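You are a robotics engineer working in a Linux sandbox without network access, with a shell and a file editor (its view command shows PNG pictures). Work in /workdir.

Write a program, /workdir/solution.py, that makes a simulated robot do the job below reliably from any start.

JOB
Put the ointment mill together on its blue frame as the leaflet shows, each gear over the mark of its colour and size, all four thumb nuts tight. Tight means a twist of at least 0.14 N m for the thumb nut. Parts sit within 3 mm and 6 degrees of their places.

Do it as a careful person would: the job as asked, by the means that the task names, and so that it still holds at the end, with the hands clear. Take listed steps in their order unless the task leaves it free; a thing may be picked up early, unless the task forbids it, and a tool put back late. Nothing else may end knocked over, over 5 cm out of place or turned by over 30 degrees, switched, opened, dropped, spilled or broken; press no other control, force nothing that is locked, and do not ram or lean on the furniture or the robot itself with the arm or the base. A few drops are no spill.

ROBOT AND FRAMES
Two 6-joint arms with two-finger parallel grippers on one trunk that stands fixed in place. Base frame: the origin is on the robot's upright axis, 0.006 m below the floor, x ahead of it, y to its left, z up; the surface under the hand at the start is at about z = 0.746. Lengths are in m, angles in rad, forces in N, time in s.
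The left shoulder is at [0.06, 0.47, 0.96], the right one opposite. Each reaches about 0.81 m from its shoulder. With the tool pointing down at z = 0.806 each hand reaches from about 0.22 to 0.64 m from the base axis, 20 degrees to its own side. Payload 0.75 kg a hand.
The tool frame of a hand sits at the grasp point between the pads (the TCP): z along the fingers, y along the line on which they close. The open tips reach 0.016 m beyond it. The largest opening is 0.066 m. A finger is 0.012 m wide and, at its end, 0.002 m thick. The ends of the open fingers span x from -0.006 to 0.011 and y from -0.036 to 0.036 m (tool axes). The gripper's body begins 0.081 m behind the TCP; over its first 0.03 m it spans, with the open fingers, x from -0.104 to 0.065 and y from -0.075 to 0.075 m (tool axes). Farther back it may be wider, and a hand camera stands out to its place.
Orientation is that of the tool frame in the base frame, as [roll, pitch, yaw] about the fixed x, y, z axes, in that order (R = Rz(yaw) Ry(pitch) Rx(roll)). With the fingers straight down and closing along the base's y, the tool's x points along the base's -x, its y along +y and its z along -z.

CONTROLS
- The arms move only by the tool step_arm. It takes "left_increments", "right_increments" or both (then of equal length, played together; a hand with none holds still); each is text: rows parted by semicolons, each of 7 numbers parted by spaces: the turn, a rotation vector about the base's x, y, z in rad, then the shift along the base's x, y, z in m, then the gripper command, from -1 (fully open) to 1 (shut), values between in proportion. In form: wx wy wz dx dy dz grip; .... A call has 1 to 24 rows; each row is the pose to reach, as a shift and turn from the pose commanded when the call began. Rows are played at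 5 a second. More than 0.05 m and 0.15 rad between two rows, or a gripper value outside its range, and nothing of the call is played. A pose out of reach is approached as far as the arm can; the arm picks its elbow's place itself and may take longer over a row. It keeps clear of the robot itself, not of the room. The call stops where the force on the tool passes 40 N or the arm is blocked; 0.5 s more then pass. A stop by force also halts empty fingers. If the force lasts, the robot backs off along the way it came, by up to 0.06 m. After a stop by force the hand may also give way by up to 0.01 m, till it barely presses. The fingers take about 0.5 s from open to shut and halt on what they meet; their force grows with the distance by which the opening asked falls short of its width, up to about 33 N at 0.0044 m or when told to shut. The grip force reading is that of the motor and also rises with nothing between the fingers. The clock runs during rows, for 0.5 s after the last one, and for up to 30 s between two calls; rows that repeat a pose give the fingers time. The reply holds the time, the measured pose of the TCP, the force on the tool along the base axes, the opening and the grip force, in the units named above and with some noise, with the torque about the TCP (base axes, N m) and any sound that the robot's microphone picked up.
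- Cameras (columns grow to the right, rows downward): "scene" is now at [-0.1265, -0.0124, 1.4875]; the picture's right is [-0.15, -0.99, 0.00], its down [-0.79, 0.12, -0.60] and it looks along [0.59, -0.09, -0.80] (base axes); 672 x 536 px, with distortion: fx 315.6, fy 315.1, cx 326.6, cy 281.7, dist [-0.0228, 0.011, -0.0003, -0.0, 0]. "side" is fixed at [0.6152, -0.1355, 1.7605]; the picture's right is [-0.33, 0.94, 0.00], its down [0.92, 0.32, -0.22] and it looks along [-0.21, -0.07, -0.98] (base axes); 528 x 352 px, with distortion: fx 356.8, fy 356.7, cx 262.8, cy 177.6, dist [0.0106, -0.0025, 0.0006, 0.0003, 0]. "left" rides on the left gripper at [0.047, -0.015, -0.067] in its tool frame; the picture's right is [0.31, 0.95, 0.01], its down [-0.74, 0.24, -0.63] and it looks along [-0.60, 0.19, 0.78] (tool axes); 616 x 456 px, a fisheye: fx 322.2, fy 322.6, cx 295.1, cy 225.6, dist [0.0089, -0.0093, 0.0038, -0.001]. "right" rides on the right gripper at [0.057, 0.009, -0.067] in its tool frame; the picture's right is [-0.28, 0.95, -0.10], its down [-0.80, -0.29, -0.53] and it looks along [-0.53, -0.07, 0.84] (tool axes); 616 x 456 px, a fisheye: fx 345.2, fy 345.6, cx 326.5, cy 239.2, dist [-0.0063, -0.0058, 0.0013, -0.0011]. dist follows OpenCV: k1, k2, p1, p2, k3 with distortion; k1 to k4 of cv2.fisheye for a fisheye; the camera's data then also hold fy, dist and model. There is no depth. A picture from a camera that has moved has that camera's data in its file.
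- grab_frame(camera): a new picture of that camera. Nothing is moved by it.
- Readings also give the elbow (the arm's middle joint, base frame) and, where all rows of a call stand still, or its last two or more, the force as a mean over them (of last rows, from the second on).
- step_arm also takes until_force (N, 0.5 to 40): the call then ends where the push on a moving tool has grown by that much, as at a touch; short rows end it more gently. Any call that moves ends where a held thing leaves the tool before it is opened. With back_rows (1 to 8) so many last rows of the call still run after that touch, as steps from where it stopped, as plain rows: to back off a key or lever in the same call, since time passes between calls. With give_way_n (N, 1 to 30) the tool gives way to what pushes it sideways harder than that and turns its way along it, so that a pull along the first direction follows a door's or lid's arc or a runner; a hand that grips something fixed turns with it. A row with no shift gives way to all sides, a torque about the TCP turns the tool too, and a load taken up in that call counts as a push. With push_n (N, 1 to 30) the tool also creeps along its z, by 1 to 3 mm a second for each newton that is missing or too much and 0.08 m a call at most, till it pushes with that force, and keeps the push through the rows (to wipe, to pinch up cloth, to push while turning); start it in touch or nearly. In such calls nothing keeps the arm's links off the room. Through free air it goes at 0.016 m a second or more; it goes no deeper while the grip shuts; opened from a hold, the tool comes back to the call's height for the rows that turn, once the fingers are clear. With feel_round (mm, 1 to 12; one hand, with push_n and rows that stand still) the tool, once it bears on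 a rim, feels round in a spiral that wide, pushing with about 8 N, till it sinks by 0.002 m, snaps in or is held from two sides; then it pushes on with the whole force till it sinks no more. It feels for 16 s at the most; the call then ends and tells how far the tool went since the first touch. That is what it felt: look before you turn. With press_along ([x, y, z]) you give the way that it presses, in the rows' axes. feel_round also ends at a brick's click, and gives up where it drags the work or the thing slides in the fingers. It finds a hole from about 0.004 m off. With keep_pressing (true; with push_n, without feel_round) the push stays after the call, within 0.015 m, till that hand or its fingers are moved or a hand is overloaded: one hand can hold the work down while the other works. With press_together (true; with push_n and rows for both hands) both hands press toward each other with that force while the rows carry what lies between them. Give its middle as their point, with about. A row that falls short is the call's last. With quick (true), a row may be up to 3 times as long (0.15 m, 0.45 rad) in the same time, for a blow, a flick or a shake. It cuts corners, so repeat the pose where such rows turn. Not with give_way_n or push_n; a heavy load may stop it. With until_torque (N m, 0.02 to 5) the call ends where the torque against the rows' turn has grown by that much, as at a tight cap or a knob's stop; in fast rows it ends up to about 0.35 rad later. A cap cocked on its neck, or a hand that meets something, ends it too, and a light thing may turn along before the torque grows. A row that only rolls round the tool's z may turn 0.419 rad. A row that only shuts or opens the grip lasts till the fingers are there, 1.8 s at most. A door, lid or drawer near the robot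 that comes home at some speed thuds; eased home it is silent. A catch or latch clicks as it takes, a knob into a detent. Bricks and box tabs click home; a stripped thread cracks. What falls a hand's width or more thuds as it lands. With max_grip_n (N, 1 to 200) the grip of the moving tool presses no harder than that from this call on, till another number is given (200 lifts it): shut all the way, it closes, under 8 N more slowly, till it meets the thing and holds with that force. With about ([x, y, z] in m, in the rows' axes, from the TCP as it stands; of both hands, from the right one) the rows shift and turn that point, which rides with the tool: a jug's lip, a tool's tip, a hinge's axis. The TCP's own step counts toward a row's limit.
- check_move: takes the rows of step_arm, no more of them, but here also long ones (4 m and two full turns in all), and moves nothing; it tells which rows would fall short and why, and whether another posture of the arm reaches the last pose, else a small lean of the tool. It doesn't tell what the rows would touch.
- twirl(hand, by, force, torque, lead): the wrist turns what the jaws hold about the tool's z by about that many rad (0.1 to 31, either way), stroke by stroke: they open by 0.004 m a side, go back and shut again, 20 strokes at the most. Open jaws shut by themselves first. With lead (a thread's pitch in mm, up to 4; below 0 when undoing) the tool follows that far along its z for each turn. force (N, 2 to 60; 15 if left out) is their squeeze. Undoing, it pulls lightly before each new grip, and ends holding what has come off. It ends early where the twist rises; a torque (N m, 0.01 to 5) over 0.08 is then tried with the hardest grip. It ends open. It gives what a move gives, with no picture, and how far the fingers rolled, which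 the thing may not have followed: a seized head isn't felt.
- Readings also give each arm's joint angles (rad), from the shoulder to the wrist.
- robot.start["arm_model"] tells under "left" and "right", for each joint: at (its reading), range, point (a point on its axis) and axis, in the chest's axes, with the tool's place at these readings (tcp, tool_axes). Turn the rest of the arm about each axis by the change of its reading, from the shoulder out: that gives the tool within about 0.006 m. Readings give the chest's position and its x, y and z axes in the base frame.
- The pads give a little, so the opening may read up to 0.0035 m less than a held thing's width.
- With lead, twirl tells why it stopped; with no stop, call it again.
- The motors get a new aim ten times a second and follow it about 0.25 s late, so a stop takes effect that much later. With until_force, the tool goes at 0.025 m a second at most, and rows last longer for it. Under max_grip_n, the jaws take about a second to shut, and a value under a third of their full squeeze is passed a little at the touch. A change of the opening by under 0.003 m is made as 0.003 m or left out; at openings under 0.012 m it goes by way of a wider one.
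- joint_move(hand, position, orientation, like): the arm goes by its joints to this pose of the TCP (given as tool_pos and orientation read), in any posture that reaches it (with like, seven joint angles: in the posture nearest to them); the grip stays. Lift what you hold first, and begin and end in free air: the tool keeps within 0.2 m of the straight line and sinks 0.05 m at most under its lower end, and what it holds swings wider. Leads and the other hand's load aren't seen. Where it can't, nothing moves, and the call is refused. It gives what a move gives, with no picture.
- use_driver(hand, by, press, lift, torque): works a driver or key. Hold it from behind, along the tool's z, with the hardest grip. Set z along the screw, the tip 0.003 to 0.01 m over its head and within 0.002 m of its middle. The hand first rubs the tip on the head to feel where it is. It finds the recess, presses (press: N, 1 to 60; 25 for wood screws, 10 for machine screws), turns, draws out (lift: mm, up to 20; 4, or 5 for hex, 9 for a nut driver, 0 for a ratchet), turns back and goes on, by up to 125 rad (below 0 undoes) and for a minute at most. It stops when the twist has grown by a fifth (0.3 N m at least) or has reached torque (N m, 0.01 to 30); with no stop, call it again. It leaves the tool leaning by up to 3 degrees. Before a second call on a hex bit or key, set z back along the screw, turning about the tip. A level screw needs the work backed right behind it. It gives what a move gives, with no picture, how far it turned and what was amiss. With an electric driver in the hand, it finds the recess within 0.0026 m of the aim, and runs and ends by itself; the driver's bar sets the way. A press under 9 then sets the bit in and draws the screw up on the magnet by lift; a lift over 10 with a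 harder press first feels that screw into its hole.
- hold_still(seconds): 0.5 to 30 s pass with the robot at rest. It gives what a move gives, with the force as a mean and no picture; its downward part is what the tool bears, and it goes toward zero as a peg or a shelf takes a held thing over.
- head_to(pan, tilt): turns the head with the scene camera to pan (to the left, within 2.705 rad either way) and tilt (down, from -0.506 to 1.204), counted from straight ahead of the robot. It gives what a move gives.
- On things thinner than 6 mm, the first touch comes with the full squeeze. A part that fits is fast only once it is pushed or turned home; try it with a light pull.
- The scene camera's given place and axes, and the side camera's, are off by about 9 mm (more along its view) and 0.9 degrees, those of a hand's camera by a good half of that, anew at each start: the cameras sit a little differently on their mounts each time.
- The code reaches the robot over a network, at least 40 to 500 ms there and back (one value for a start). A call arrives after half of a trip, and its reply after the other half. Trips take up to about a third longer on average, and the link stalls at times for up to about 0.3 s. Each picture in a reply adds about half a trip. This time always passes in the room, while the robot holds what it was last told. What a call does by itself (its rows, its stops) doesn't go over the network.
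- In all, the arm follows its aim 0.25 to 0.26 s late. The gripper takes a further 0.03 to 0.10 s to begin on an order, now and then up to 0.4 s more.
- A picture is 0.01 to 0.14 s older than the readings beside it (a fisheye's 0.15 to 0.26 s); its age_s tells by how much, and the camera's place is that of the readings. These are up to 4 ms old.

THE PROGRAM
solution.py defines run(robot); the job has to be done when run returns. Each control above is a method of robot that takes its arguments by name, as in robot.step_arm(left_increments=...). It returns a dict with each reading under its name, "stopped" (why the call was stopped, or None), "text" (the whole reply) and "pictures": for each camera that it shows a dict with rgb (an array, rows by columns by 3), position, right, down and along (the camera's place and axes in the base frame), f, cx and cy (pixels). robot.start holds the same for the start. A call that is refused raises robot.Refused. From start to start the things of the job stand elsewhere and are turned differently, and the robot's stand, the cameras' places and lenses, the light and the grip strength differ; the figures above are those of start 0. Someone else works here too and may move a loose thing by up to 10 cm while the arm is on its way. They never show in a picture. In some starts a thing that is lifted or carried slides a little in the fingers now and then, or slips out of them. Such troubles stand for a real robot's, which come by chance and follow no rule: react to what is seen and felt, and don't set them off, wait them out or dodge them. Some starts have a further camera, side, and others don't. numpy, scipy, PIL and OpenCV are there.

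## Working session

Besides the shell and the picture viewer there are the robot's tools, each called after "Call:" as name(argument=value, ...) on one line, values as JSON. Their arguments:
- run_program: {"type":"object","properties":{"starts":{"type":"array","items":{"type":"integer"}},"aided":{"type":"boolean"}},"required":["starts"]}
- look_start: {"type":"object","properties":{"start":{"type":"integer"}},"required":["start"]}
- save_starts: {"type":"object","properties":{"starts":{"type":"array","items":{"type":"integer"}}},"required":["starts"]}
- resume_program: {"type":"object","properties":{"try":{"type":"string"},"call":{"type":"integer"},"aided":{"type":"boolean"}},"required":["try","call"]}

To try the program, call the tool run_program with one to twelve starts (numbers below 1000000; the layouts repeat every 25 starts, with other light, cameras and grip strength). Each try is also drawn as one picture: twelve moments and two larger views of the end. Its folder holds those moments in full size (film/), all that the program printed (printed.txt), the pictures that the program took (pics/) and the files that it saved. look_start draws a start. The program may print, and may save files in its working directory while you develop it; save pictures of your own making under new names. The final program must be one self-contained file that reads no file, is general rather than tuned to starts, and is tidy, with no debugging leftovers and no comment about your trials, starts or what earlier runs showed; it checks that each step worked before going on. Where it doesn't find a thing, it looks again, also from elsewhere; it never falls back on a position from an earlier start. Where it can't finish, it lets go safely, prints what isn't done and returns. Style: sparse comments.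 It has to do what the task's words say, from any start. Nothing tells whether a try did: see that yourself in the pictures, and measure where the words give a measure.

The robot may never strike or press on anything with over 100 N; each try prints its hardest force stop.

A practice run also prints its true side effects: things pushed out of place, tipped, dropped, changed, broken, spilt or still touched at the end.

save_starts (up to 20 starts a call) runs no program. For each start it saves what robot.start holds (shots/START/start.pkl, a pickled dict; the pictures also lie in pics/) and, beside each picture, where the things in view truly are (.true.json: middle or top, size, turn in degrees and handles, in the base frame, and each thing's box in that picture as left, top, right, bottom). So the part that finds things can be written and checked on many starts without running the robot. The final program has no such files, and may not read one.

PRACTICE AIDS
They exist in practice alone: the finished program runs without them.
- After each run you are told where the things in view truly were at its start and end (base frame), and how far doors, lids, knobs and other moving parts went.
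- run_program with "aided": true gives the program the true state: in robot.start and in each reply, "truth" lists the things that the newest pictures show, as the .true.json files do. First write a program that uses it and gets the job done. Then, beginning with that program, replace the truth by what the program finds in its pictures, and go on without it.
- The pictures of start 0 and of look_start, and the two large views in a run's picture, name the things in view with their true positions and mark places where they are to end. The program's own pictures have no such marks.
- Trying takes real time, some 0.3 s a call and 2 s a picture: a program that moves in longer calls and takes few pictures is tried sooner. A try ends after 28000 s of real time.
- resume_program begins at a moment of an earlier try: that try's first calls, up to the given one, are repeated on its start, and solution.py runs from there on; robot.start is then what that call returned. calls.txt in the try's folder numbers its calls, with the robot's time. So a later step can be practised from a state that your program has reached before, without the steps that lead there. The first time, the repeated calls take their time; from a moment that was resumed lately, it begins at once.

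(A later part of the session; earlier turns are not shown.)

```bash
cd /workdir && cat src/i_plan.py
```

```text
# ---------------------------------------------------------------- planning

Carry = namedtuple("Carry", "cost arm grasp target drop")
BERTH, STAND_BERTH, LEVEL = 0.02, 0.008, 0.015
EASY_REACH, EASY_BEND, HARD = 0.635, 0.95, 2.4


def hand_solids(T, opening):
    return [Solid(FINGERS[side], T @ pose(EY * side * opening / 2)) for side in (-1, 1)] + [Solid(PALM, T)]


def arm_solids(arm, q, opening):
    return hand_solids(arm.pose_at(q), opening) + [Solid(LINK, links(arm.shoulder, q)[3])]


def outlook(arm, target, distance, azimuth, slant, roll):
    """The pose of the hand at which its camera has the target just beside the fingertips."""
    R = rot(-EZ * arm.side * azimuth * DEG) @ rot(-EY * slant * DEG)
    eye = target + distance * R[:, 2]
    R = R @ rot(EZ * roll * DEG) @ rot(EY * 18 * DEG) @ DOWN
    return pose(eye - R @ arm.mount.value[:3, 3], R)


def thinned(items, count):
    return items[::(len(items) - 1) // count + 1] if items else []


def stations(a, b):
    return np.linspace(a, b, int(abs(b - a) @ (0.5, 0.4, 0.2, 0.2, 0.2, 0.1) / 0.025) + 2)


class Planner:
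    """Chooses holds and ways that the arms can reach and that touch nothing."""

    def __init__(self, world, arms):
        self.world, self.arms, self.stand, self.failures = world, arms, Solid(STAND, np.eye(4)), []

    def hold(self, grasp):
        return pose(grasp.point * self.world.size - grasp.back, grasp.R)

    def opening(self, grasp, play=None):
        return min(WIDEST, grasp.width * self.world.size + (grasp.play if play is None else play))

    def free_space(self, solids, obstacles, enough):
        """The clearance from the obstacles, the robot's stand and the leaflet that leans back behind the work."""
        corners = np.vstack([solid.world(solid.shape.corners) for solid in solids])
        rear = (self.world.rear + 0.35 * (corners[:, 2] - self.world.height) - corners[:, 0]).min()
        return min(rear, clearance(solids, obstacles + [self.stand], enough))

    def grip_space(self, arm, T, opening, obstacles):
        solids = arm_solids(arm, arm.solve(T), opening)
        above = min(solid.bottom + slack * MM for solid, slack in zip(solids, (2, 2, -4, -4))) - self.world.height
        if above < 0:
            return above
        return min(above, self.free_space(solids[:2], obstacles, 4 * MM),
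                   self.free_space(solids[2:], obstacles, 8 * MM) - 4 * MM,
                   clearance(solids, [self.stand], STAND_BERTH + 4 * MM) - STAND_BERTH)

    def strain(self, arm, T):
        """A cost for working at a pose; infinite where it, or the air above it, is out of reach."""
        if norm(T[:3, 3] - WRIST * T[:3, 2] - arm.shoulder) > UPPER_ARM + FOREARM + 0.01:
            return np.inf
        q = arm.solve(T)
        if arm.room(q) < 0.03 or (q[2] < 0.45 and arm.room(arm.solve(shifted(T, EZ * 0.04))) < 0.01):
            return np.inf
        tight = np.maximum(0, [(0.8 - q[2]) / 0.25, (0.5 - q[4]) / 0.25, (q[1] - 1.25) / 0.12])
        failed = sum(np.exp(-norm(gap(T, F) / np.repeat([0.1, 0.4], 3)) ** 2) for by, F in self.failures if by is arm)
        return tight @ tight + 0.2 * q[3] ** 2 + 0.03 * q[5] ** 2 + 1.5 * (1 + T[2, 2]) + 1.5 * failed

    def carries(self, part, start, targets, arms, holds):
        """All reachable ways to take the part from `start` to one of the targets, the easiest first."""
        turns, found, known = part.kind.symmetries, [], {}
        for arm, grasp in itertools.product(arms, holds):
            hold = self.hold(grasp)
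            cost = grasp.cost + self.strain(arm, start @ hold)
            for (i, target), turn in itertools.product(enumerate(targets), turns if np.isfinite(cost) else ()):
                key = (arm.name, i, *np.rint(turn @ hold * 999.9).flat)
                if key not in known:
                    known[key] = self.strain(arm, target @ turn @ hold)
                if np.isfinite(known[key]):
                    found.append(Carry(cost + known[key], arm, grasp, target @ turn, 0.0))
        return sorted(found, key=lambda carry: carry.cost)

    def best_carry(self, part, targets, arms=None, holds=None):
        start, obstacles, best, known = part.T, self.world.solids(part), None, {}

        def space(arm, T, opening, own=None):
            key = (arm.name, opening, *np.rint(T * 999.9).flat)
            if key not in known:
                known[key] = self.grip_space(arm, T, opening, obstacles)
                if own is not None and clearance(hand_solids(T, opening), [own], MM) < 0.6 * MM:
                    known[key] = -1.0
            return known[key]

        for carry in self.carries(part, start, targets, arms or self.arms, part.kind.grasps if holds is None else holds):
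            if best and carry.cost >= best.cost:
                break
            hold = self.hold(carry.grasp)
            taking = space(carry.arm, start @ hold, self.opening(carry.grasp), part.solid(start))
            # The rollers nearly touch, so the fingers may have to let one slide the last bit down its slots.
            for drop in np.arange(0, 15 if part.kind in ROLLERS else 1, 2) * MM if taking > 0.5 * MM else ():
                leaving = space(carry.arm, shifted(carry.target, EZ * drop) @ hold, self.opening(carry.grasp, 3 * MM))
                leaving += 2 * MM * (part.kind in ROLLERS)
                cost = carry.cost + drop / (5 * MM) + sum(max(0, 4 - s / MM) ** 2 / 4 for s in (taking, leaving))
                if leaving > 0.5 * MM and (not best or cost < best.cost):
                    best = carry._replace(cost=cost, drop=drop)
        return best

    @staticmethod
    def swept(arm, q):
        solids = arm_solids(arm, q, max(arm.grip, arm.opening))
        return solids + [arm.load.solid(arm.pose_at(q) @ arm.load.offset.value)] if arm.load else solids

    def in_air(self, solids, obstacles):
        lowest = min(solid.bottom for solid in solids)
        return lowest > self.world.height + BERTH and self.free_space(solids, obstacles, BERTH) >= BERTH

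    def ascent(self, arm, T, obstacles):
        """Postures at each level above a pose. A stretched arm draws in as it rises, where it has room to."""
        way = [arm.solve(T)]
        for level in range(1, 21):
            above = shifted(arm.pose_at(way[-1]), EZ * LEVEL)
            way.append(arm.solve(above))
            if level > 1 and way[-1][2] < EASY_BEND:
                drawn = arm.solve(above, min(EASY_BEND, way[-2][2] + 0.05))
                if self.free_space(self.swept(arm, drawn), obstacles, 0.01) >= 0.01:
                    way[-1] = drawn
        return way

    def route(self, arm, goal):
        """Postures that lead up, over whatever stands between, and down to just above the goal."""
        obstacles, ends = self.world.solids(arm.load), (arm.hand.T, goal)
        up, down = (self.ascent(arm, T, obstacles) for T in ends)
        for height in min(T[2, 3] for T in ends) + np.arange(20) * LEVEL:
            i, j = (int(np.ceil(max(0, height - T[2, 3]) / LEVEL)) for T in ends)
            if all(self.in_air(self.swept(arm, q), obstacles) for q in stations(up[i], down[j])):
                break
        way = [(arm.pose_at(q), q[2]) for q in up[i:0:-2][::-1] + down[j:j + 1] + down[j:0:-2] + down[:1] * 2]
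        return [arm.solve(shifted(T, EZ * arm.sag(T)), np.clip(bend, LOWEST[2], EASY_BEND)) for T, bend in way]

    def meets(self, arm, route, obstacles, berth):
        return any(clearance(self.swept(arm, q), obstacles, berth) < berth
                   for a, b in zip(route, route[1:]) for q in stations(a, b)[:0:-2])

    def crosses(self, arm, route, berth=0.04):
        """Whether a route meets the other arm, or ends between that and its parking place."""
        other = arm.other
        return (self.meets(arm, route, self.swept(other, other.q), berth)
                or self.meets(other, [other.q, other.solve(other.parking)], self.swept(arm, route[-1]), berth))

    def outlooks(self, arm, target, distances, slants, rolls=(0,)):
        """Poses in free air and in easy reach from which the hand's camera faces the target."""
        obstacles = self.world.solids()
        for angles in itertools.product(distances, range(-30, 136, 15), slants, rolls):
            T = outlook(arm, target, *angles)
            q = arm.solve(T)
            if (arm.room(q) > 0.2 and abs(q[3]) < 1.4
                    and self.in_air(arm_solids(arm, arm.solve(shifted(T, -EZ * 0.01)), WIDEST), obstacles)):
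                yield T

    def tour(self, arm, target, count):
        """Outlooks on the target from high up, in postures as unlike as can be."""
        poses = [T for T in self.outlooks(arm, target, (0.27, 0.35), (15, 30, 42, 54), (-50, 0, 50))
                 if T[2, 3] > self.world.height + 0.185 and T[0, 3] < max(target[0], 0.35)]
        if not poses:
            return []
        postures = np.array([arm.solve(T) for T in poses])
        chosen = [np.argmin(norm(postures - np.median(postures, 0)))]
        while len(chosen) < min(count, len(poses)):
            chosen.append(np.argmax(norm(postures[:, None] - postures[chosen]).min(1)))
        for i in range(1, len(chosen)):
            chosen[i:] = sorted(chosen[i:], key=lambda k: norm(postures[k] - postures[chosen[i - 1]]))
        return [poses[i] for i in chosen]

    def vantage(self, arm, part, poses):
        """Where this hand best watches a part that the other hand takes through these poses."""
        fixed = self.world.solids(part) + [body.solid() for body in arm.other.bodies() + [arm.rig.stand]]
        subjects = [part.solid(T) for T in poses]
        target, options = np.mean([solid.middle for solid in subjects], 0), []
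        for T in self.outlooks(arm, target, (0.17, 0.21, 0.26, 0.32), (35, 50, 65), (-40, 0, 40)):
            view = arm.view.moved(T @ arm.mount.value)
            apart = norm(np.cross(unit(target - view.eye), unit(target - (arm.other.hand.T @ arm.other.mount.value)[:3, 3])))
            options.append(((0.5 + apart) / np.sqrt(norm(target - view.eye)) - 0.1 * norm(arm.solve(T) - arm.q), T, view))
        best, best_pose = 0.0, None
        for worth, T, view in sorted(options, key=lambda option: -option[0]):
            if worth > best and not self.crosses(arm, [arm.solve(arm.parking), arm.solve(T)], 0.06):
                hiding = fixed + hand_solids(T, WIDEST)[:2]
                worth *= np.mean([view.sees(view.edges(s, framed=False)[0][::3], hiding).mean() for s in subjects]) ** 0.7
                if worth > best:
                    best, best_pose = worth, T
        return best_pose

    def free_spots(self, part, attitude, yaws, keep_out=()):
        """Poses on the bare table, or for a roller in the cradle, that are clear of all else and of `keep_out`."""
        world = self.world
        if part.kind in ROLLERS:
            solids = [part.solid(T @ pose(R=attitude)) for slot in world.slots for T in (slot.T, slot.T @ FLIP)]
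            return [s.T for s in solids if clearance([s], world.solids(part, world.cradle), 2 * MM) >= 2 * MM]
        obstacles, rest = world.solids(part) + list(keep_out), world.rest(part.kind, attitude)
        places = itertools.product(np.arange(0.22, 0.56, 0.02), np.arange(*world.sides, 0.02))
        solids = [part.solid(flat_pose(x, y, 0, yaw) @ rest) for (x, y), yaw in zip(places, itertools.cycle(yaws))]
        return [s.T for s in solids if self.free_space([s], obstacles, 0.028) >= 0.028 and world.is_bare(s)]

    def ferry(self, part, keep_out, **limits):
        """A carry that sets the part down nearby, well clear of the last of the solids in `keep_out`."""
        def cost(T):
            near = norm(gap(T, part.T) * (1, 1, 0, 0, 0, 0.05))
            return near - 3 * part.solid(T).clearance(keep_out[-1], 0.07) + 3 * max(0, T[0, 3] - 0.48)

        spots = sorted(self.free_spots(part, np.eye(3), [yaw_of(part.T)], keep_out), key=cost)
        return next(filter(None, (self.best_carry(part, [T], **limits) for T in thinned(spots[:120], 60))), None)

    def relay(self, part, target, limit):
        """A carry that sets the part down, as upright as can be, where it can be taken anew on its way to the target."""
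        takes = [grasp for grasp in part.holds if self.best_carry(part, [part.T], holds=[grasp])]
        stops, options = [], []
        for attitude in part.kind.attitudes:
            if options or not takes or tilt_of(attitude) > tilt_of(part.T) + 20 * DEG:
                break
            goals, enough = stops[:] or [target], len(stops) + 10
            rights_itself = tilt_of(attitude) < 46 * DEG
            for T in thinned(self.free_spots(part, attitude, np.arange(21) * 16 / 21 * np.pi), 70):
                first = self.best_carry(part, [T], holds=takes)
                with part.supposed(T @ pose(R=attitude.T) if rights_itself else T):
                    second = (first or len(stops) < enough) and self.best_carry(part, goals, holds=part.holds)
                if second and second.cost < limit:
                    stops += [T] * (len(stops) < enough)
                    if first and first.cost < limit:
                        options.append(first._replace(cost=first.cost + second.cost))
        return min(options, key=lambda carry: carry.cost, default=None)

    def work_strain(self, frame, margin):
        """How hard the nuts and the guards are to get at with the frame at this pose, or by the margin farther off."""
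        world, frame = self.world, shifted(frame, EX * margin)
        studs = [world.seat_pose(seat, frame)[:3, 3] + EZ * 0.02 for kind, seat in STEPS if kind is NUT]
        total = sum(min(self.strain(arm, pose(stud, DOWN)) for arm in self.arms) for stud in studs)
        for guard in world.loose(GUARD)[:1]:
            arm = self.arms[int(guard.T[1, 3] < 0)]
            seats = [world.seat_pose(seat, frame) for kind, seat in STEPS if kind is GUARD]
            far = shifted(min(seats, key=lambda T: arm.side * T[1, 3]), -EY * arm.side * margin)
            total += min(8, *(2 * self.strain(arm, far @ self.hold(grasp)) for grasp in GUARD.grasps))
        return total

    def blockers(self, body, track):
        """What is in the way of a body that slides along a track, and the cost of clearing it."""
        start, swept = body.solid(), [body.solid(T) for T in track]
        found = [other for other in self.world.bodies if body not in (other, other.parent)
                 and clearance([other.solid()], swept, 0.02) < min(0.02, other.solid().clearance(start, 0.025) - 3 * MM)]
        movable = [part for part in found if part in self.world.loose(*KIT) and part.kind not in ROLLERS]
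        return movable, sum(1.5 if part.kind in (NUT, POT) else 3 for part in movable) + 30 * (len(found) - len(movable))

    def frame_track(self):
        """Poses through which to slide the frame to where both hands can work on it, and what is in the way."""
        frame, options = self.world.frame, []
        for x, y, yaw in itertools.product((0.305, 0.32, 0.34), np.arange(-0.13, 0.05, 0.01), (-90, -84)):
            spot = flat_pose(x, y, frame.T[2, 3], yaw * DEG)
            cost = ((y + 0.03) / 0.04) ** 2 + (x - 0.31) / 0.025
            cost += sum(self.work_strain(spot @ flat_pose(0, 0, 0, lag * DEG), 0.016) / 2 for lag in (0, -90 - yaw))
            if np.isfinite(cost) and self.free_space([frame.solid(spot)], [], 0.015) >= 0.015:
                for share in (0.5, 0.1):
                    bend = nudged(frame.T, gap(spot, frame.T) * (0.5, share, 0, 0, 0, share))
                    options.append((cost + 0.5 - share, line(frame.T, bend, 0.022) + line(bend, spot, 0.022)))
        best = (np.inf, None, None)
        for cost, track in sorted(options, key=lambda option: option[0]):
            if cost < best[0]:
                blockers, effort = self.blockers(frame, track)
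                best = min(best, (cost + effort, track, blockers), key=lambda option: option[0])
        return best[1:]

    def stud_holds(self, track):
        """A hold for each hand, and as much of the track as they can follow."""
        def follows(arm, grasp):
            postures = (arm.solve(T @ self.hold(grasp)) for T in track[::-2])
            return grasp.point[0] * arm.side < 0 and all(q[4] > 0.35 and arm.room(q) > 0.03 for q in postures)

        while track:
            carries = [self.best_carry(self.world.frame, track[-1:], [arm], [g for g in FRAME.grasps if follows(arm, g)])
                       for arm in self.arms]
            if all(carries):
                return carries, track
            track = track[:len(track) * 2 // 3]
        raise Trouble("the frame is out of reach")

    def roller_reach(self, cradle):
        """How far the farthest roller is from a shoulder with the cradle at this pose."""
        with self.world.cradle.supposed(cradle):
            return max(min(norm(roller.T[:2, 3] - arm.shoulder[:2]) for arm in self.arms)
                       for roller in self.world.loose(*ROLLERS))

    def cradle_track(self, reach):
        """Poses through which to draw the cradle till all its rollers are within that reach, and what is in the way."""
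        cradle, options = self.world.cradle, []
        for aside in np.array([0.04, 0.02, 0]) * np.sign(cradle.T[1, 3]):
            spots = [shifted(cradle.T, (-nearer, aside, 0)) for nearer in np.arange(0.01, 0.3, 0.005)]
            spot = next((T for T in spots if self.roller_reach(T) < reach), spots[-1])
            track = line(cradle.T, spot, 0.025)
            options.append((track, *self.blockers(cradle, track)))
        return min(options, key=lambda option: option[2])[:2]
```

```bash
cd /workdir && cat src/j_work.py src/k_hand.py
```

```text
# ---------------------------------------------------------------- moving about and looking

class Worker:
    """Moves the arms through free air and keeps the belief up to date."""

    def __init__(self, robot):
        self.world = World()
        self.belief = self.world.belief
        self.rig = Rig(robot, self.belief)
        self.arms = self.rig.arms
        self.plan = Planner(self.world, self.arms)

    def travel(self, arm, goal):
        for pace in np.array([1, 0.6, 0.4, 0.3]) * (0.028 if arm.load else 0.042):
            route = self.plan.route(arm, goal)
            if goal is not arm.parking and arm.other.grip and self.plan.crosses(arm, [arm.q] + route):
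                self.park(arm.other)
            free = arm.follow(route, pace)
            if arm.load and not arm.holding:
                raise Lost(arm.load)
            if free and arm.ease():
                return arm.anchor() if arm.adrift and not arm.load else None
        raise Trouble(f"the {arm.name} arm doesn't get through")

    def park(self, arm):
        if norm(gap(arm.parking, arm.hand.T)[:3]) > 0.04:
            self.travel(arm, arm.parking)

    def look_from(self, arm, T):
        arm.grip = WIDEST
        self.travel(arm, T)
        return self.rig.look(arm)

    def look_over(self, x, y, count=1):
        """Views of a place on the table by the hand on that side."""
        arm = self.arms[int(y < 0)]
        return [self.look_from(arm, T) for T in self.plan.tour(arm, np.array([x, y, self.world.height]), count)]

    def spot_frame(self):
        """Finds the frame roughly with the head's camera."""
        world, rest = self.world, pose(EZ * self.world.height)
        frame = Part(FRAME, world, rest)
        for pan, tilt, least in ((-0.1, 0.93, 0.72), (0.25, 0.8, 0.7), (-0.45, 0.8, 0.65), (0.0, 0.95, 0.5)):
            self.rig.turn_head(pan, tilt)
            view = self.rig.overview()
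            world.doubt(frame, 8 * MM, 3 * DEG)
            before = self.belief.snapshot()
            peaks = scan([view], frame, rest, ((0.34, 0.76), (-0.36, 0.2)), [])
            if world.track(frame, [view], least, [T for _, T in peaks[:10]]):
                (x, y), yaw = frame.T[:2, 3], yaw_of(frame.T)
                self.belief.restore(before)
                frame.hang(world.table, flat_pose(x, y, world.height, yaw))
                world.doubt(frame, 0.017, 3 * DEG)
                world.frame = frame
                return view
        raise Trouble("the frame is not to be seen")

    def calibrate(self, views, overview):
        """Learns the cameras' mounts from the fingers, and the arms' errors from the frame."""
        world, belief = self.world, self.belief
        for arm in self.arms:
            fit(belief, [(v, finger) for v in views if v.camera.offset is arm.mount for finger in v.blockers[:2]])
            belief.loosen(arm.mount, [0.3 * MM] * 3 + [0] * 3)
        for view in views:
            belief.start(view.camera.parent.offset, view.camera.parent.parent.slack())
        prior, good = belief.cov, []
        for view in views * 2:
            if view not in good and world.track(world.frame, [view]):
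                good.append(view)
        if any(sum(view.camera.offset is arm.mount for view in good) < 3 for arm in self.arms):
            raise Trouble("the hands' cameras don't show the frame clearly")
        belief.cov = prior
        fit(belief, [(view, world.frame) for view in good], search=False)
        for settled in (world.scale, world.table.offset, *(arm.mount for arm in self.arms)):
            belief.fix(settled)
        belief.start(overview.camera.offset, [8 * MM, 8 * MM, 12 * MM] + [0.9 * DEG] * 3)
        fit(belief, [(overview, world.frame)])

    def survey(self):
        world = self.world
        for arm in self.arms:
            self.park(arm)
        overview, near, wide = self.spot_frame(), [], []
        middle = world.frame.T[:3, 3]
        for arm in self.arms:
            near += [self.look_from(arm, T) for T in self.plan.tour(arm, middle + EZ * 0.04, 6)]
            for ahead, aside, slant in ((0.05, 0.27, 30), (-0.16, 0.22, 20)):
                target = middle + (ahead, aside * arm.side - 0.02, 0)
                wide.append(self.look_from(arm, outlook(arm, target, 0.38, 17, slant, 0)))
            self.park(arm)
        self.calibrate(near + wide, overview)
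        for kind in KIT:
            world.find(kind, [overview] + wide + near[::2], count=self.missing(kind))
        for view in near + wide:
            self.belief.drop(view.camera.parent.offset)
        for kind in KIT:
            self.search_table(kind)
        world.bound(overview)

    def missing(self, kind):
        return sum(k is kind for k, _ in STEPS) - sum(part.kind is kind for part in self.world.parts)

    def search_table(self, wanted):
        """Looks the table over for the parts of one kind, from where one was last seen, and notes others that it finds."""
        world, around = self.world, self.world.last_seen.get(wanted)
        places = [np.array(place) for place in itertools.product((0.34, 0.58), (0.24, 0.02, -0.2, -0.42))]
        if around is None:
            rounds = [(place, 3, fallen) for fallen in (False, True) for place in places]
        else:
            places.sort(key=lambda place: norm(place - around))
            rounds = [(around, 3, True), (around, 6, True)] + [(place, 3, True) for place in places]
        for turn, (place, count, fallen) in enumerate(rounds):
            # A part that is still missing may lie under another, and show once that is gone.
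            if not self.missing(wanted) or (around is not None and turn > 1 and world.loose(wanted)):
                return
            views = self.look_over(*place, count)
            if place is around:
                world.review(views, around)
            for kind in filter(self.missing, KIT):
                world.find(kind, views, np.c_[place - 0.14, place + 0.14], self.missing(kind), fallen)
        if self.missing(wanted):
            raise Trouble(f"a {wanted.name} is not to be found")

    def regain(self, part):
        """Finds a part again, near where it was thought to be or else anywhere on the table."""
        world, around = self.world, part.T[:2, 3]
        if part.parent is not world.table:
            world.doubt(part, 5 * MM, 8 * DEG)
            if world.track(part, self.look_over(*around, 3), 0.5):
                return
        world.forget(part)
        self.search_table(part.kind)

    def follow_mill(self, views):
        """Fits the frame and what sits on it to new views."""
        world, before = self.world, self.belief.snapshot()
        for shift, turn in ((0.5 * MM, 0.2 * DEG), (6 * MM, 3 * DEG)):
            world.doubt(world.frame, shift, turn, afresh=False)
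            if fit(self.belief, [(view, body) for view in views for body in world.mill], world.bodies)[0] > 0.5:
                return True
            self.belief.restore(before)
        return False

    def regain_frame(self):
        """Finds the frame again after it has moved."""
        world, frame = self.world, self.world.frame
        for arm in self.arms:
            self.park(arm)
        view, (x, y) = self.rig.overview(), frame.T[:2, 3]
        peaks = scan([view], frame, pose(EZ * world.height), ((x - 0.14, x + 0.14), (y - 0.14, y + 0.14)), [])
        world.doubt(frame, 6 * MM, 3 * DEG)
        world.track(frame, [view], 0.3, [frame.T] + [T for _, T in peaks[:4]])
        views = [self.look_from(arm, T) for arm in self.arms if not arm.load
                 for T in self.plan.tour(arm, frame.T[:3, 3] + EZ * 0.04, 1)]
        if not self.follow_mill(views):
            raise Trouble("the frame is not to be seen")

    def follow_load(self, arm, views):
        """Fits the part in the hand, which may have slid in the fingers."""
        part = arm.load
        for slide, swivel, least in ((2 * MM, 3 * DEG, 0.55), (6 * MM, 12 * DEG, 0.37), (6 * MM, 25 * DEG, 0.42)):
            about_tips = np.linalg.solve(twist_matrix(part.offset.value), twist_matrix(pose(TIP * 0.6)))
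            self.belief.start(part.offset, about_tips * [slide, 0.5 * MM, slide, swivel / 2, swivel, swivel / 3])
            if self.world.track(part, views, least):
                return True
        return False

    def station(self, helper, part, poses):
        """Brings the free hand to where it can watch; gives the arms whose cameras are then of use."""
        T = self.plan.vantage(helper, part, poses)
        for _ in range(2):
            if T is not None and not self.plan.crosses(helper, [helper.q] + self.plan.route(helper, T)):
                self.travel(helper, T)
                return [helper.other, helper]
            self.park(helper)
        return [helper.other]


# ---------------------------------------------------------------- taking hold and letting go

STROKE = 2.89


class Handler(Worker):
    """Picks, places, slides and turns things."""

    def sight(self, arm, part, shift, turn):
        """Fits a part that lies before the hand."""
        self.world.doubt(part, shift, turn)
        twins = part.twins()
        if not self.world.track(part, [self.rig.look(arm)], 0.45, twins):
            raise Lost(part)
        if len(twins) > 1 and norm(gap(part.T, twins[0])[3:]) > 20 * DEG:
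            raise Trouble(f"the {part.name} lies another way round")

    def reach_for(self, part, carry):
        """Brings the open fingers to either side of the part."""
        arm, hold, opening = carry.arm, self.plan.hold(carry.grasp), self.plan.opening(carry.grasp)
        arm.grip, arm.endwise = min(WIDEST, opening + 0.02), part.toppled
        out = arm.way_out(part.T @ hold)
        self.travel(arm, shifted(part.T @ hold, out * 0.05))
        self.sight(arm, part, 4 * MM, 2 * DEG)
        arm.grip = opening
        arm.settle(arm.hand, shifted(part.T @ hold, out * 0.027), 2 * MM)
        self.sight(arm, part, 1.5 * MM, 1 * DEG)
        self.close_in(arm, part.T @ hold)

    @staticmethod
    def close_in(arm, T):
        for distance, within, tries in ((0.02, 1.2 * MM, 5), (0.009, 1.2 * MM, 1), (0, 0.9 * MM, 4), (0, 1.8 * MM, 4)):
            arm.settle(arm.hand, shifted(T, arm.way_out(T) * distance), within, tries)
        if norm(gap(T, arm.hand.T)[:3]) > 4 * MM:
            raise Trouble(f"the {arm.name} hand's fingers don't get to their place")

    def shut(self, part, carry):
        carry.arm.width = carry.grasp.width * self.world.size
        carry.arm.set_grip(0.0)
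        self.check_grip(carry.arm, part)

    @staticmethod
    def check_grip(arm, part):
        if not arm.holding:
            raise Lost(part)

    @staticmethod
    def back_off(arm):
        arm.rise(arm.way_out(arm.hand.T) * (0.05 if arm.endwise else 0.04))

    def pick(self, part, carry):
        arm, hold = carry.arm, self.plan.hold(carry.grasp)
        self.reach_for(part, carry)
        self.shut(part, carry)
        part.origin, part.carry = part.T, carry
        off = gap(inv(hold) @ inv(part.T) @ arm.hand.T, np.eye(4)) * [1, 0, 1, 0, 1, 0]
        part.hang(arm.hand, arm.hand.T @ inv(hold @ nudged(np.eye(4), off)))
        arm.load, part.seat = part, None
        arm.rise(EZ * 0.022)
        self.check_grip(arm, part)
        self.follow_load(arm, [self.rig.look(arm)])

    def watch(self, arm, eyes):
        self.check_grip(arm, arm.load)
        views = [self.rig.look(eye) for eye in eyes]
        if not self.follow_mill(views):
            raise Lost(self.world.frame)
        if not self.follow_load(arm, views):
            raise Lost(arm.load)

    @staticmethod
    def sink(arm, target, floor, patience=3):
        """Lowers the load, kept over the target, till it is down to `floor` or rests; gives the height left."""
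        part, bias = arm.load, arm.bias
        heights = [np.inf] * patience + [part.T[2, 3] - target[2, 3]]
        while floor < heights[-1] < heights[-1 - patience] - 1.5 * MM:
            step = gap(target, part.T)
            step[2] = -np.clip(heights[-1] - max(floor, 0), 2.5 * MM, 4.5 * MM)
            free = arm.steer(step, part.T[:3, 3])
            heights.append(part.T[2, 3] - target[2, 3])
            if not free:
                break
        arm.bias = bias
        return heights[-1]

    def insert(self, part, place, eyes):
        """Dips the held part into its place, each time a little to another side, till it goes in."""
        arm, drop, entry = part.carry.arm, part.carry.drop, part.kind.entry * self.world.size
        for attempt in range(15):
            if attempt % 3 == 0:
                arm.settle(part, shifted(place.T, EZ * (entry + 6 * MM)), 1.2 * MM)
                self.watch(arm, eyes)
            aside = 0.45 * MM * np.sqrt(max(0, attempt - 1)) * rot(EZ * 2.4 * attempt)[0]
            arm.settle(part, shifted(place.T, aside + EZ * (entry + 3 * MM)), 0.6 * MM, 5)
            height = self.sink(arm, shifted(place.T, aside), drop + MM if drop else -3 * MM, 3 + attempt // 5)
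            self.check_grip(arm, part)
            if height < drop + min(2.5 * MM, entry / 2):
                self.watch(arm, eyes)
                if self.misfit(part, shifted(place.T, EZ * np.clip(height, 0, drop))) < 1:
                    return
        raise Trouble(f"the {part.name} doesn't go home")

    @staticmethod
    def misfit(part, target):
        """How far a part is from a pose, as a share of what may be allowed."""
        error = gap(part.T, target)
        error[5] *= part.kind.turns < 3
        return max(norm(error[:3]) / (2.7 * MM), norm(error[3:]) / (4 * DEG))

    def release(self, part, parent, T):
        arm, grasp, obstacles = part.carry.arm, part.carry.grasp, self.world.solids(part)
        plays = [play for play in np.arange(3 * MM, grasp.play, MM)
                 if self.plan.grip_space(arm, arm.hand.T, self.plan.opening(grasp, play), obstacles) > MM]
        arm.relax()
        arm.set_grip(self.plan.opening(grasp, max(plays, default=3 * MM)))
        part.hang(parent, T)
        arm.load = None
        self.back_off(arm)

    def set_down(self, part, target):
        """Puts the held part on the table, or a roller back into the cradle."""
        arm = part.carry.arm
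        self.travel(arm, shifted(target, EZ * 0.02) @ inv(part.offset.value))
        self.follow_load(arm, [self.rig.look(arm)])
        arm.settle(part, shifted(target, EZ * 0.012), 1.5 * MM, 4)
        self.sink(arm, target, -MM)
        rest = nudged(target, gap(part.T, target) * (1, 1, 0, 0, 0, 1))
        self.release(part, self.world.bearer(rest), rest)
        if part.toppled:
            self.regain(part)
        else:
            self.sight(arm, part, 3 * MM, 2 * DEG)

    def fit_in(self, part, seat):
        """Puts the held part into its place on the frame."""
        arm, place = part.carry.arm, self.world.place(part, seat, part.carry.target)
        gate = place.T @ pose(part.kind.gate)
        self.travel(arm, gate @ inv(part.offset.value))
        eyes = self.station(arm.other, part, [gate, place.T])
        self.watch(arm, eyes)
        self.insert(part, place, eyes)
        self.release(part, self.world.frame, place.T)
        views = [self.rig.look(eye) for eye in eyes]
        self.follow_mill(views)
        self.check_seat(part, seat, views)

    def check_seat(self, part, seat, views):
        part.seat = None
        self.world.doubt(part, 1.5 * MM, 1.5 * DEG)
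        if not self.world.track(part, views, 0.42):
            raise Lost(part)
        if self.misfit(part, self.world.place(part, seat, part.T).T) > 1:
            raise Trouble(f"the {part.name} doesn't sit right")
        part.seat = seat

    def slide(self, body, handle, carries, track):
        """Slides a body over the table by one hold on `handle`, or by two, which can also turn it."""
        arms = [carry.arm for carry in carries]
        for carry in carries:
            self.reach_for(handle, carry)
            self.shut(handle, carry)
        start, hands, biases = body.T, np.array([arm.hand.T for arm in arms]), [arm.bias for arm in arms]
        first = hands[:, :3, 3]
        for T in track + track[-1:] * 5:
            error, moves = gap(T, body.T), {}
            if T is track[-1] and norm(error[:2]) < 7 * MM and abs(error[5]) < 3 * DEG:
                break
            step = error / max(1, norm(error[:2]) / 0.025, abs(error[5]) / 0.1)
            rows = 6 if min(arm.q[2] for arm in arms) > EASY_BEND else 9
            for arm, goal in zip(arms, nudged(body.T, step) @ inv(start) @ hands):
                shift = gap(goal, arm.hand.T)[:3] * (1, 1, 0)
                rising = arm.solve(shifted(arm.hand.T, shift))[1] < arm.q[1]
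                aim = shifted(arm.aimed, EZ * (goal[2, 3] - arm.aimed[2, 3] + (9 * MM if rising else 0)))
                own = np.r_[shift, 0, 0, gap(goal, aim)[5]]
                moves[arm] = [arm.solve(nudged(aim, own * (i + 1) / rows)) for i in range(rows)]
            self.rig.play(moves)
            now = np.array([arm.hand.T[:3, 3] for arm in arms])
            turn = swing(*[(points[-1] - points[0]) * (1, 1, 0) for points in (first, now)]) if arms[1:] else 0 * EZ
            body.hang(body.parent, shifted(turned(start, turn, first.mean(0)), (now - first).mean(0) * (1, 1, 0)))
            for arm in arms:
                self.check_grip(arm, handle)
        for arm, bias in zip(arms, biases):
            arm.bias = bias
            arm.relax()
        for carry in carries:
            carry.arm.set_grip(self.plan.opening(carry.grasp))
            self.back_off(carry.arm)

    @staticmethod
    def wring(arm, free):
        """One stroke, by short steps past the `free` angle; true where the nut has come tight."""
        start, opening, twists = arm.hand.T, arm.opening, [0.0] * 3
        while arm.aim[5] < STROKE:
            step = min(0.1 if max(twists[-3:]) > 0.6 * TIGHT else max(0.4, free), STROKE + 0.01 - arm.aim[5])
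            arm.roll(arm.aim[5] + step)
            twists.append(arm.twist)
            free -= step
            # On a nut that turns no farther, weak fingers begin to roll off sideways.
            rolling_off = norm(gap(arm.hand.T, start)[:2]) > 4 * MM and arm.opening < opening - MM
            if rolling_off or (np.mean(twists[-3:]) > TIGHT and twists[-1] > TIGHT):
                return max(twists) > TIGHT + 0.03
        return False

    def screw_down(self, nut, carry, spot, bottom):
        """Turns the nut stroke by stroke till it is tight, which is expected at the height `bottom`."""
        arm = carry.arm
        for stroke in range(13):
            arm.roll(-STROKE)
            error = spot - EZ * min(stroke, 5) * 0.8 * MM - arm.hand.T[:3, 3]
            if norm(error * (1, 1, 0.6)) > 1.8 * MM:
                arm.glide(0.7 * error)
            self.shut(nut, carry)
            free = 2 * np.pi * ((nut.T[2, 3] - bottom) / PITCH - 1.2)
            nut.hang(nut.parent, shifted(nut.T, -EZ * PITCH * STROKE / np.pi))
            tight = self.wring(arm, free)
            arm.set_grip(self.plan.opening(carry.grasp))
            if tight:
                return
        raise Trouble("a thumb nut doesn't get tight")
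```

```bash
cd /workdir && cat dev/lg.sh dev/tr.sh; ls runs/027_start204 runs/027_start204/st | head -80; dev/lg.sh 027_start204 58 280 170 120
```

```text
#!/bin/sh
# lg.sh RUN from to width : log lines between call numbers (capped at 60 lines)
awk -v a=${2:-58} -v b=${3:-99999} '$1 ~ /^[0-9]+$/ && $1>=a && $1<=b' /workdir/runs/$1/log.txt | grep -v "=track .* 0.00 .*moved \[ *-\?0\. \+-\?0\. " | sed 's/  */ /g; s/\[ /[/g; s/ \]/]/g' | cut -c1-${4:-150} | head -${5:-60}
#!/bin/sh
# tr.sh RUNPREFIX : troubles and stops
for d in /workdir/runs/$1*; do echo "== $(basename $d)"; grep -E "TROUBLE|!!|Traceback|search_table" $d/log.txt | grep -v "joint_move" | sed 's/  */ /g; s/; the commanded pose is now the measured one//' | cut -c1-${2:-130} | head -${3:-14}; done
runs/027_start204:
calls.txt
ck_0080_bring_rollers.pkl
ck_0188_bring_frame.pkl
end.pkl
film
film.png
log.txt
moves.txt
ov
pics
printed.txt
raw
solution.py
st

runs/027_start204/st:
0007_track.pkl
0060_best_carry.pkl
0060_calibrate.pkl
0060_find.pkl
0060_frame_track.pkl
0060_track.pkl
0063_track.pkl
0066_track.pkl
0080_best_carry.pkl
0080_ferry.pkl
0080_frame_track.pkl
0083_track.pkl
0088_track.pkl
0095_track.pkl
0098_track.pkl
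0110_best_carry.pkl
0110_ferry.pkl
0110_track.pkl
0113_track.pkl
0116_track.pkl
0126_track.pkl
0129_track.pkl
0142_best_carry.pkl
0142_track.pkl
0146_track.pkl
0149_track.pkl
0161_track.pkl
0165_track.pkl
0188_best_carry.pkl
0188_follow_mill.pkl
0193_track.pkl
0199_track.pkl
0206_track.pkl
0223_best_carry.pkl
0223_find.pkl
0223_relay.pkl
0223_track.pkl
0226_track.pkl
0229_track.pkl
0239_track.pkl
0247_track.pkl
0250_best_carry.pkl
0250_ferry.pkl
0255_track.pkl
0277_best_carry.pkl
0277_find.pkl
0277_relay.pkl
0277_track.pkl
 60 114 =travel right [330. -450. 1060.]@0 [-0.7 0.2 -5. -0.3 1.7 0.]
 60 114 calibrate . .
 60 114 =track frame 0.81 ['0.82/973', 'p0.92'] moved [18.1 -13.1 10.8 -2. 0.1 -0.7] 
 60 114 =track frame 0.77 ['0.78/921', 'p0.97'] moved [2.7 -1.6 -9.7 1. 0.4 0.5] 
 60 114 =track frame 0.74 ['0.74/918', 'p0.97'] moved [1.4 -1.3 -0.7 -0.1 0.1 -0.] 
 60 114 =track frame 0.79 ['0.79/873', 'p1.00'] moved [-0.2 0.3 -0.6 -0. 0.1 -0.] 
 60 114 =track frame 0.76 ['0.77/812', 'p0.94'] moved [-0.3 0.3 0.1 -0. 0. 0.] 
 60 114 =track frame 0.76 ['0.77/862', 'p0.97'] moved [-1.7 0.9 -1.6 0.2 0. -0.1] 
 60 114 =track frame 0.77 ['0.78/918', 'p0.92'] moved [-0.5 -11.1 -5.2 -0.7 1.1 0.] 
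 60 114 =track frame 0.72 ['0.72/1034', 'p0.94'] moved [3.6 -1. 2. 0.1 -0.3 -0.2] 
 60 114 =track frame 0.74 ['0.75/612', 'p1.00'] moved [-0.3 -0.3 0.3 -0.1 -0. -0.] 
 60 114 =track frame 0.73 ['0.74/793', 'p1.00'] moved [1.1 0.1 1. 0.1 -0.2 -0.1] 
 60 114 =track frame 0.71 ['0.71/893', 'p0.94'] moved [0.2 -1. -0.6 -0.2 0. 0.] 
 60 114 =track frame 0.77 ['0.77/940', 'p0.87'] moved [-0. 0.3 -0.1 0.1 -0. -0.] 
 60 114 =track frame 0.78 ['0.78/585', 'p1.00'] moved [-1. 1.2 -2.4 0.2 0.1 -0.] 
 60 114 =track frame 0.72 ['0.73/465', 'p1.00'] moved [-0.4 -1. 0.4 -0.1 0.1 0.] 
 60 114 =track frame 0.73 ['0.73/550', 'p1.00'] moved [-1.1 0.9 0.6 0.1 0.1 0.1] 
 60 114 =track frame 0.70 ['0.71/499', 'p0.95'] moved [0.3 -0.4 -0.2 -0. 0. -0.] 
 60 114 =track guard 0.65 ['0.66/654', 'p0.91', '0.55/850', 'p0.78'] moved [-2.3 0.1 -0.2 0. 0. 0.3] 
 60 114 =track guard 0.80 ['0.61/656', 'p0.89', '0.81/857', 'p0.98'] moved [-0.8 0.1 -0.2 0. -0. -178.6] 
 60 114 =track guard 0.80 ['0.61/655', 'p0.89', '0.81/857', 'p0.98'] moved [19.1 5. -0.1 0. -0. -178.6] 
 60 114 =track guard 0.58 ['0.50/629', 'p0.87', '0.59/815', 'p0.98'] moved [24. 5.6 0. 0. 0. 176.9] 
 60 114 =track guard 0.38 ['0.39/768', 'p0.77', '0.35/873', 'p0.70'] moved [12.7 -0.9 0.1 -0. 0. 3.] 
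 60 114 =track guard 0.31 ['0.31/877', 'p0.73', '0.28/788', 'p0.73'] moved [-2. 3. -0.3 0. 0. -1.6] 
 60 114 =track guard 0.39 ['0.39/662', 'p0.67', '0.36/890', 'p0.73'] moved [-4.3 -1.6 -0.1 -0. -0. 1.1] 
 60 114 =find guard [578.5 -298.1 737.]@-75 [633.5 -339.7 737.]@95
 60 114 slow find 7.49
 60 114 =track drive roller 0.66 ['0.78/961', 'p0.85'] moved [-0.8 2.2 0.1 0.2 -0.3 -0.8] 
 60 114 =find drive roller [664.4 186.4 772.8]@-100
 60 114 =track feed roller 0.66 ['0.78/923', 'p0.80'] moved [-1.7 -1.1 0.3 0.3 -0. 2.5] 
 60 114 =find feed roller [543.8 209.1 773.]@-100
 60 114 slow find 8.79
 60 114 =track outlet roller 0.65 ['0.78/828', 'p0.91'] moved [-1.2 -2. 0.3 0.1 -0.3 0.5] 
 60 114 =find outlet roller [604. 198.6 773.1]@-100
 60 114 slow find 6.08
 60 114 =track chute 0.84 ['0.74/668', 'p1.00'] moved [2.8 2.5 0.2 -0. 0. 1.] 
 60 114 =track chute 0.32 ['0.28/650', 'p0.97'] moved [4.8 -3.3 0. 0. 0. -2.] 
 60 114 =find chute [327.1 -73.2 737.1]@17
 60 114 slow find 7.59
 60 114 =track thumb nut 0.85 ['0.87/271', 'p1.00'] moved [0.9 -1.6 0.1 0. -0. -0.] 
 60 114 =track thumb nut 0.88 ['0.91/212', 'p0.99'] moved [0.8 -1. -0. 0. -0. -0.] 
 60 114 =track thumb nut 0.89 ['0.92/203', 'p1.00'] moved [1.6 -1.6 0. 0. -0. -0.1] 
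 60 114 =track thumb nut 0.90 ['0.92/284', 'p1.00'] moved [-2.1 -0.3 -0.1 -0. -0. 0.] 
 60 114 =track thumb nut 0.40 ['0.41/282', 'p0.76'] moved [2.3 2.1 0.2 -0. -0. 0.1] 
 60 114 =track thumb nut 0.33 ['0.34/280', 'p0.89'] moved [4.7 -5.2 -0.1 0. 0. -0.] 
 60 114 =track thumb nut 0.36 ['0.37/282', 'p0.73'] moved [9. 1.3 0. -0. -0. 0.1] 
 60 114 =track thumb nut 0.34 ['0.35/280', 'p0.90'] moved [-5.4 8.7 -0.1 0. 0. 0.] 
 60 114 =find thumb nut [448.4 174.8 737.]@0 [326.2 218.7 737.]@-0 [290.6 194.1 737.]@-0 [385.4 288.9 737.]@-0
 60 114 =track hopper 0.68 ['0.68/1116', 'p1.00'] moved [-0.1 -2. -0.1 -0.1 -0. -0.2] 
 60 114 =track hopper 0.37 ['0.38/1101', 'p1.00'] moved [3.2 -2.3 0.1 -0. -0. 3.7] 
 60 114 =track hopper 0.68 ['0.68/1116', 'p1.00'] moved [10. 17.8 -0. -0.1 -0. -0.2] 
 60 114 =find hopper [349.9 -231.2 737.]@60
 60 114 slow find 7.38
 60 114 =track pot 0.71 ['0.72/438', 'p1.00'] moved [2.4 2.8 -0.2 -0. -0. 0.] 
 60 114 =track pot 0.53 ['0.54/317', 'p0.90'] moved [0.3 3. -0.4 0. 0. 0.1] 
 60 114 =find pot [351.9 102.1 737.]@-0
 60 114 =track clamp bar 0.79 ['0.75/737', 'p1.00', '0.80/722', 'p1.00'] moved [-1.8 0.2 -0.2 -0. -0. -179.5] 
 60 114 =track clamp bar 0.83 ['0.79/762', 'p0.91', '0.84/754', 'p0.88'] moved [1.1 -1.1 -0.5 0. 0.1 178.9] 
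 60 114 =track clamp bar 0.51 ['0.51/780', 'p0.91', '0.51/766', 'p0.87'] moved [1.7 1. -0.5 0. 0. -1.1] 
 60 114 =track clamp bar 0.56 ['0.57/662', 'p0.98', '0.54/674', 'p0.90'] moved [-7.7 -1.1 -0.1 -0. -0. -1.2] 
 60 114 =track clamp bar 0.54 ['0.55/688', 'p1.00', '0.53/698', 'p1.00'] moved [3.2 2.8 -0.3 0. -0. -4.4] 
 60 114 =track clamp bar 0.46 ['0.46/784', 'p0.91', '0.46/795', 'p0.90'] moved [-11. -2.6 -0.5 0. 0. -1.1] 
 60 114 =track clamp bar 0.56 ['0.57/663', 'p0.98', '0.53/671', 'p0.90'] moved [16.7 4. -0.2 0. -0. -1.2] 
 60 114 =find clamp bar [545.8 -216. 736.9]@-79 [563.6 -154.9 736.9]@-87
 60 114 slow find 7.92
 60 114 search_table guard
 60 114 search_table drive roller
 60 114 search_table feed roller
 60 114 search_table outlet roller
 60 114 search_table chute
 60 114 search_table thumb nut
 60 114 search_table hopper
 60 114 search_table pot
 60 114 search_table clamp bar
 60 114 bring_rollers
 60 114 search_table drive roller
 60 114 search_table feed roller
 60 114 search_table outlet roller
 60 114 =frame_track (.,(chute,pot))
 60 114 =best_carry drive roller <left c5.4 lean21 drop0>
 60 114 =best_carry feed roller <left c0.1 lean12 drop0>
 60 114 =best_carry outlet roller <left c0.2 lean14 drop0>
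 60 114 =best_carry drive roller <left c1.1 lean24 drop0>
 60 114 =best_carry feed roller <left c0.2 lean12 drop0>
 60 114 =best_carry outlet roller <left c0.1 lean7 drop0>
 60 114 shift_cradle ([594.1 218.1 737.]@-100,[584.1 238.1 737.]@-100)
 60 114 =best_carry drive roller None
 60 114 =best_carry feed roller <left c0.1 lean0 drop0>
 60 114 =best_carry outlet roller None
 60 114 slide cradle feed roller (<left c0.1 lean0 drop0>) ([594.1 218.1 737.]@-100,[584.1 238.1 737.]@-100)
 60 114 reach_for feed roller <left c0.1 lean0 drop0>
 61 148 =travel left [543.2 205.7 831.8]@-84 [-6.3 5.4 3.3 0.7 1.2 0.3]
 63 150 =track feed roller 0.79 ['0.82/169'] moved [-0.9 -0.3 -1. 0.3 -0.1 -0.3] 
 64 152 =settle True 1 [-0.4 -1. 1.1 -0.1 0.3 -0.1] b [0 -18 -17 1 3 0] q3 0.84
 66 153 =track feed roller 0.80 ['0.83/131'] moved [-0.1 -0.2 -0.1 -0.4 0.4 -0.1] 
 68 156 =settle True 2 [-0.9 -0.3 -0.7 0.6 0.2 0.1] b [2 -17 -17 0 2 2] q3 0.84
 69 157 =settle False 1 [1.4 -2.1 3.1 -0. -0.1 -0.2] b [3 -15 -16 -1 4 1] q3 0.84
 71 160 =settle True 2 [0.6 -0. -0.9 0.4 0.7 0.] b [2 -20 -13 -1 2 2] q3 0.83
 71 160 =settle True 0 [0.6 -0. -0.9 0.4 0.7 0.] b [2 -20 -13 -1 2 2] q3 0.83
 72 161 =set_grip left 0.00 35.20
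 79 174 =set_grip left 44.88 45.30
 80 176 bring_frame
 80 176 =frame_track (.,(chute,pot))
 80 176 =best_carry chute <right c0.0 lean1 drop0>
 80 176 =ferry chute <right c0.0 lean1 drop0>
 80 176 put_aside chute <right c0.0 lean1 drop0>
 80 176 pick chute <right c0.0 lean1 drop0>
 80 176 reach_for chute <right c0.0 lean1 drop0>
 81 182 =travel right [362.7 -59.8 861.2]@72 [-4.4 -4.5 2.7 -0.9 0.6 0.]
 83 184 =track chute 0.70 ['0.65/90', 'p1.00'] moved [1.1 0.4 0.5 0. -0. -0.1] 
 86 188 =settle True 3 [1.4 0.4 1.4 -0.4 0.4 -0.2] b [1 -15 -18 -1 3 2] q3 1.10
 88 189 =track chute 0.74 ['0.69/72', 'p1.00'] moved [0.3 0.1 -0.2 -0. -0. -0.1] 
 89 191 =settle True 1 [0.3 0. -1. -0.9 1. -0.1] b [1 -17 -17 -1 2 1] q3 1.10
 90 192 =settle False 1 [1.8 1.9 2.7 0.3 -0. -0.] b [1 -17 -12 -1 -1 1] q3 1.12
 91 193 =settle True 1 [0.7 0.2 1.1 -0.4 0.5 -0.1] b [1 -16 -12 -1 0 1] q3 1.12
 91 193 =settle True 0 [0.7 0.2 1.1 -0.4 0.5 -0.1] b [1 -16 -12 -1 0 1] q3 1.12
 92 194 =set_grip right 0.00 1.30
 95 197 =track chute 0.69 ['0.75/64'] moved [0.3 0.1 -0.8 -0.3 -0.2 -0.1] 
 95 197 set_down chute [258.3 -214. 737.]@17
 96 201 =travel right [294. -200.3 833.]@120 [-0.3 -1.4 5.5 -0.3 0.4 0.]
```

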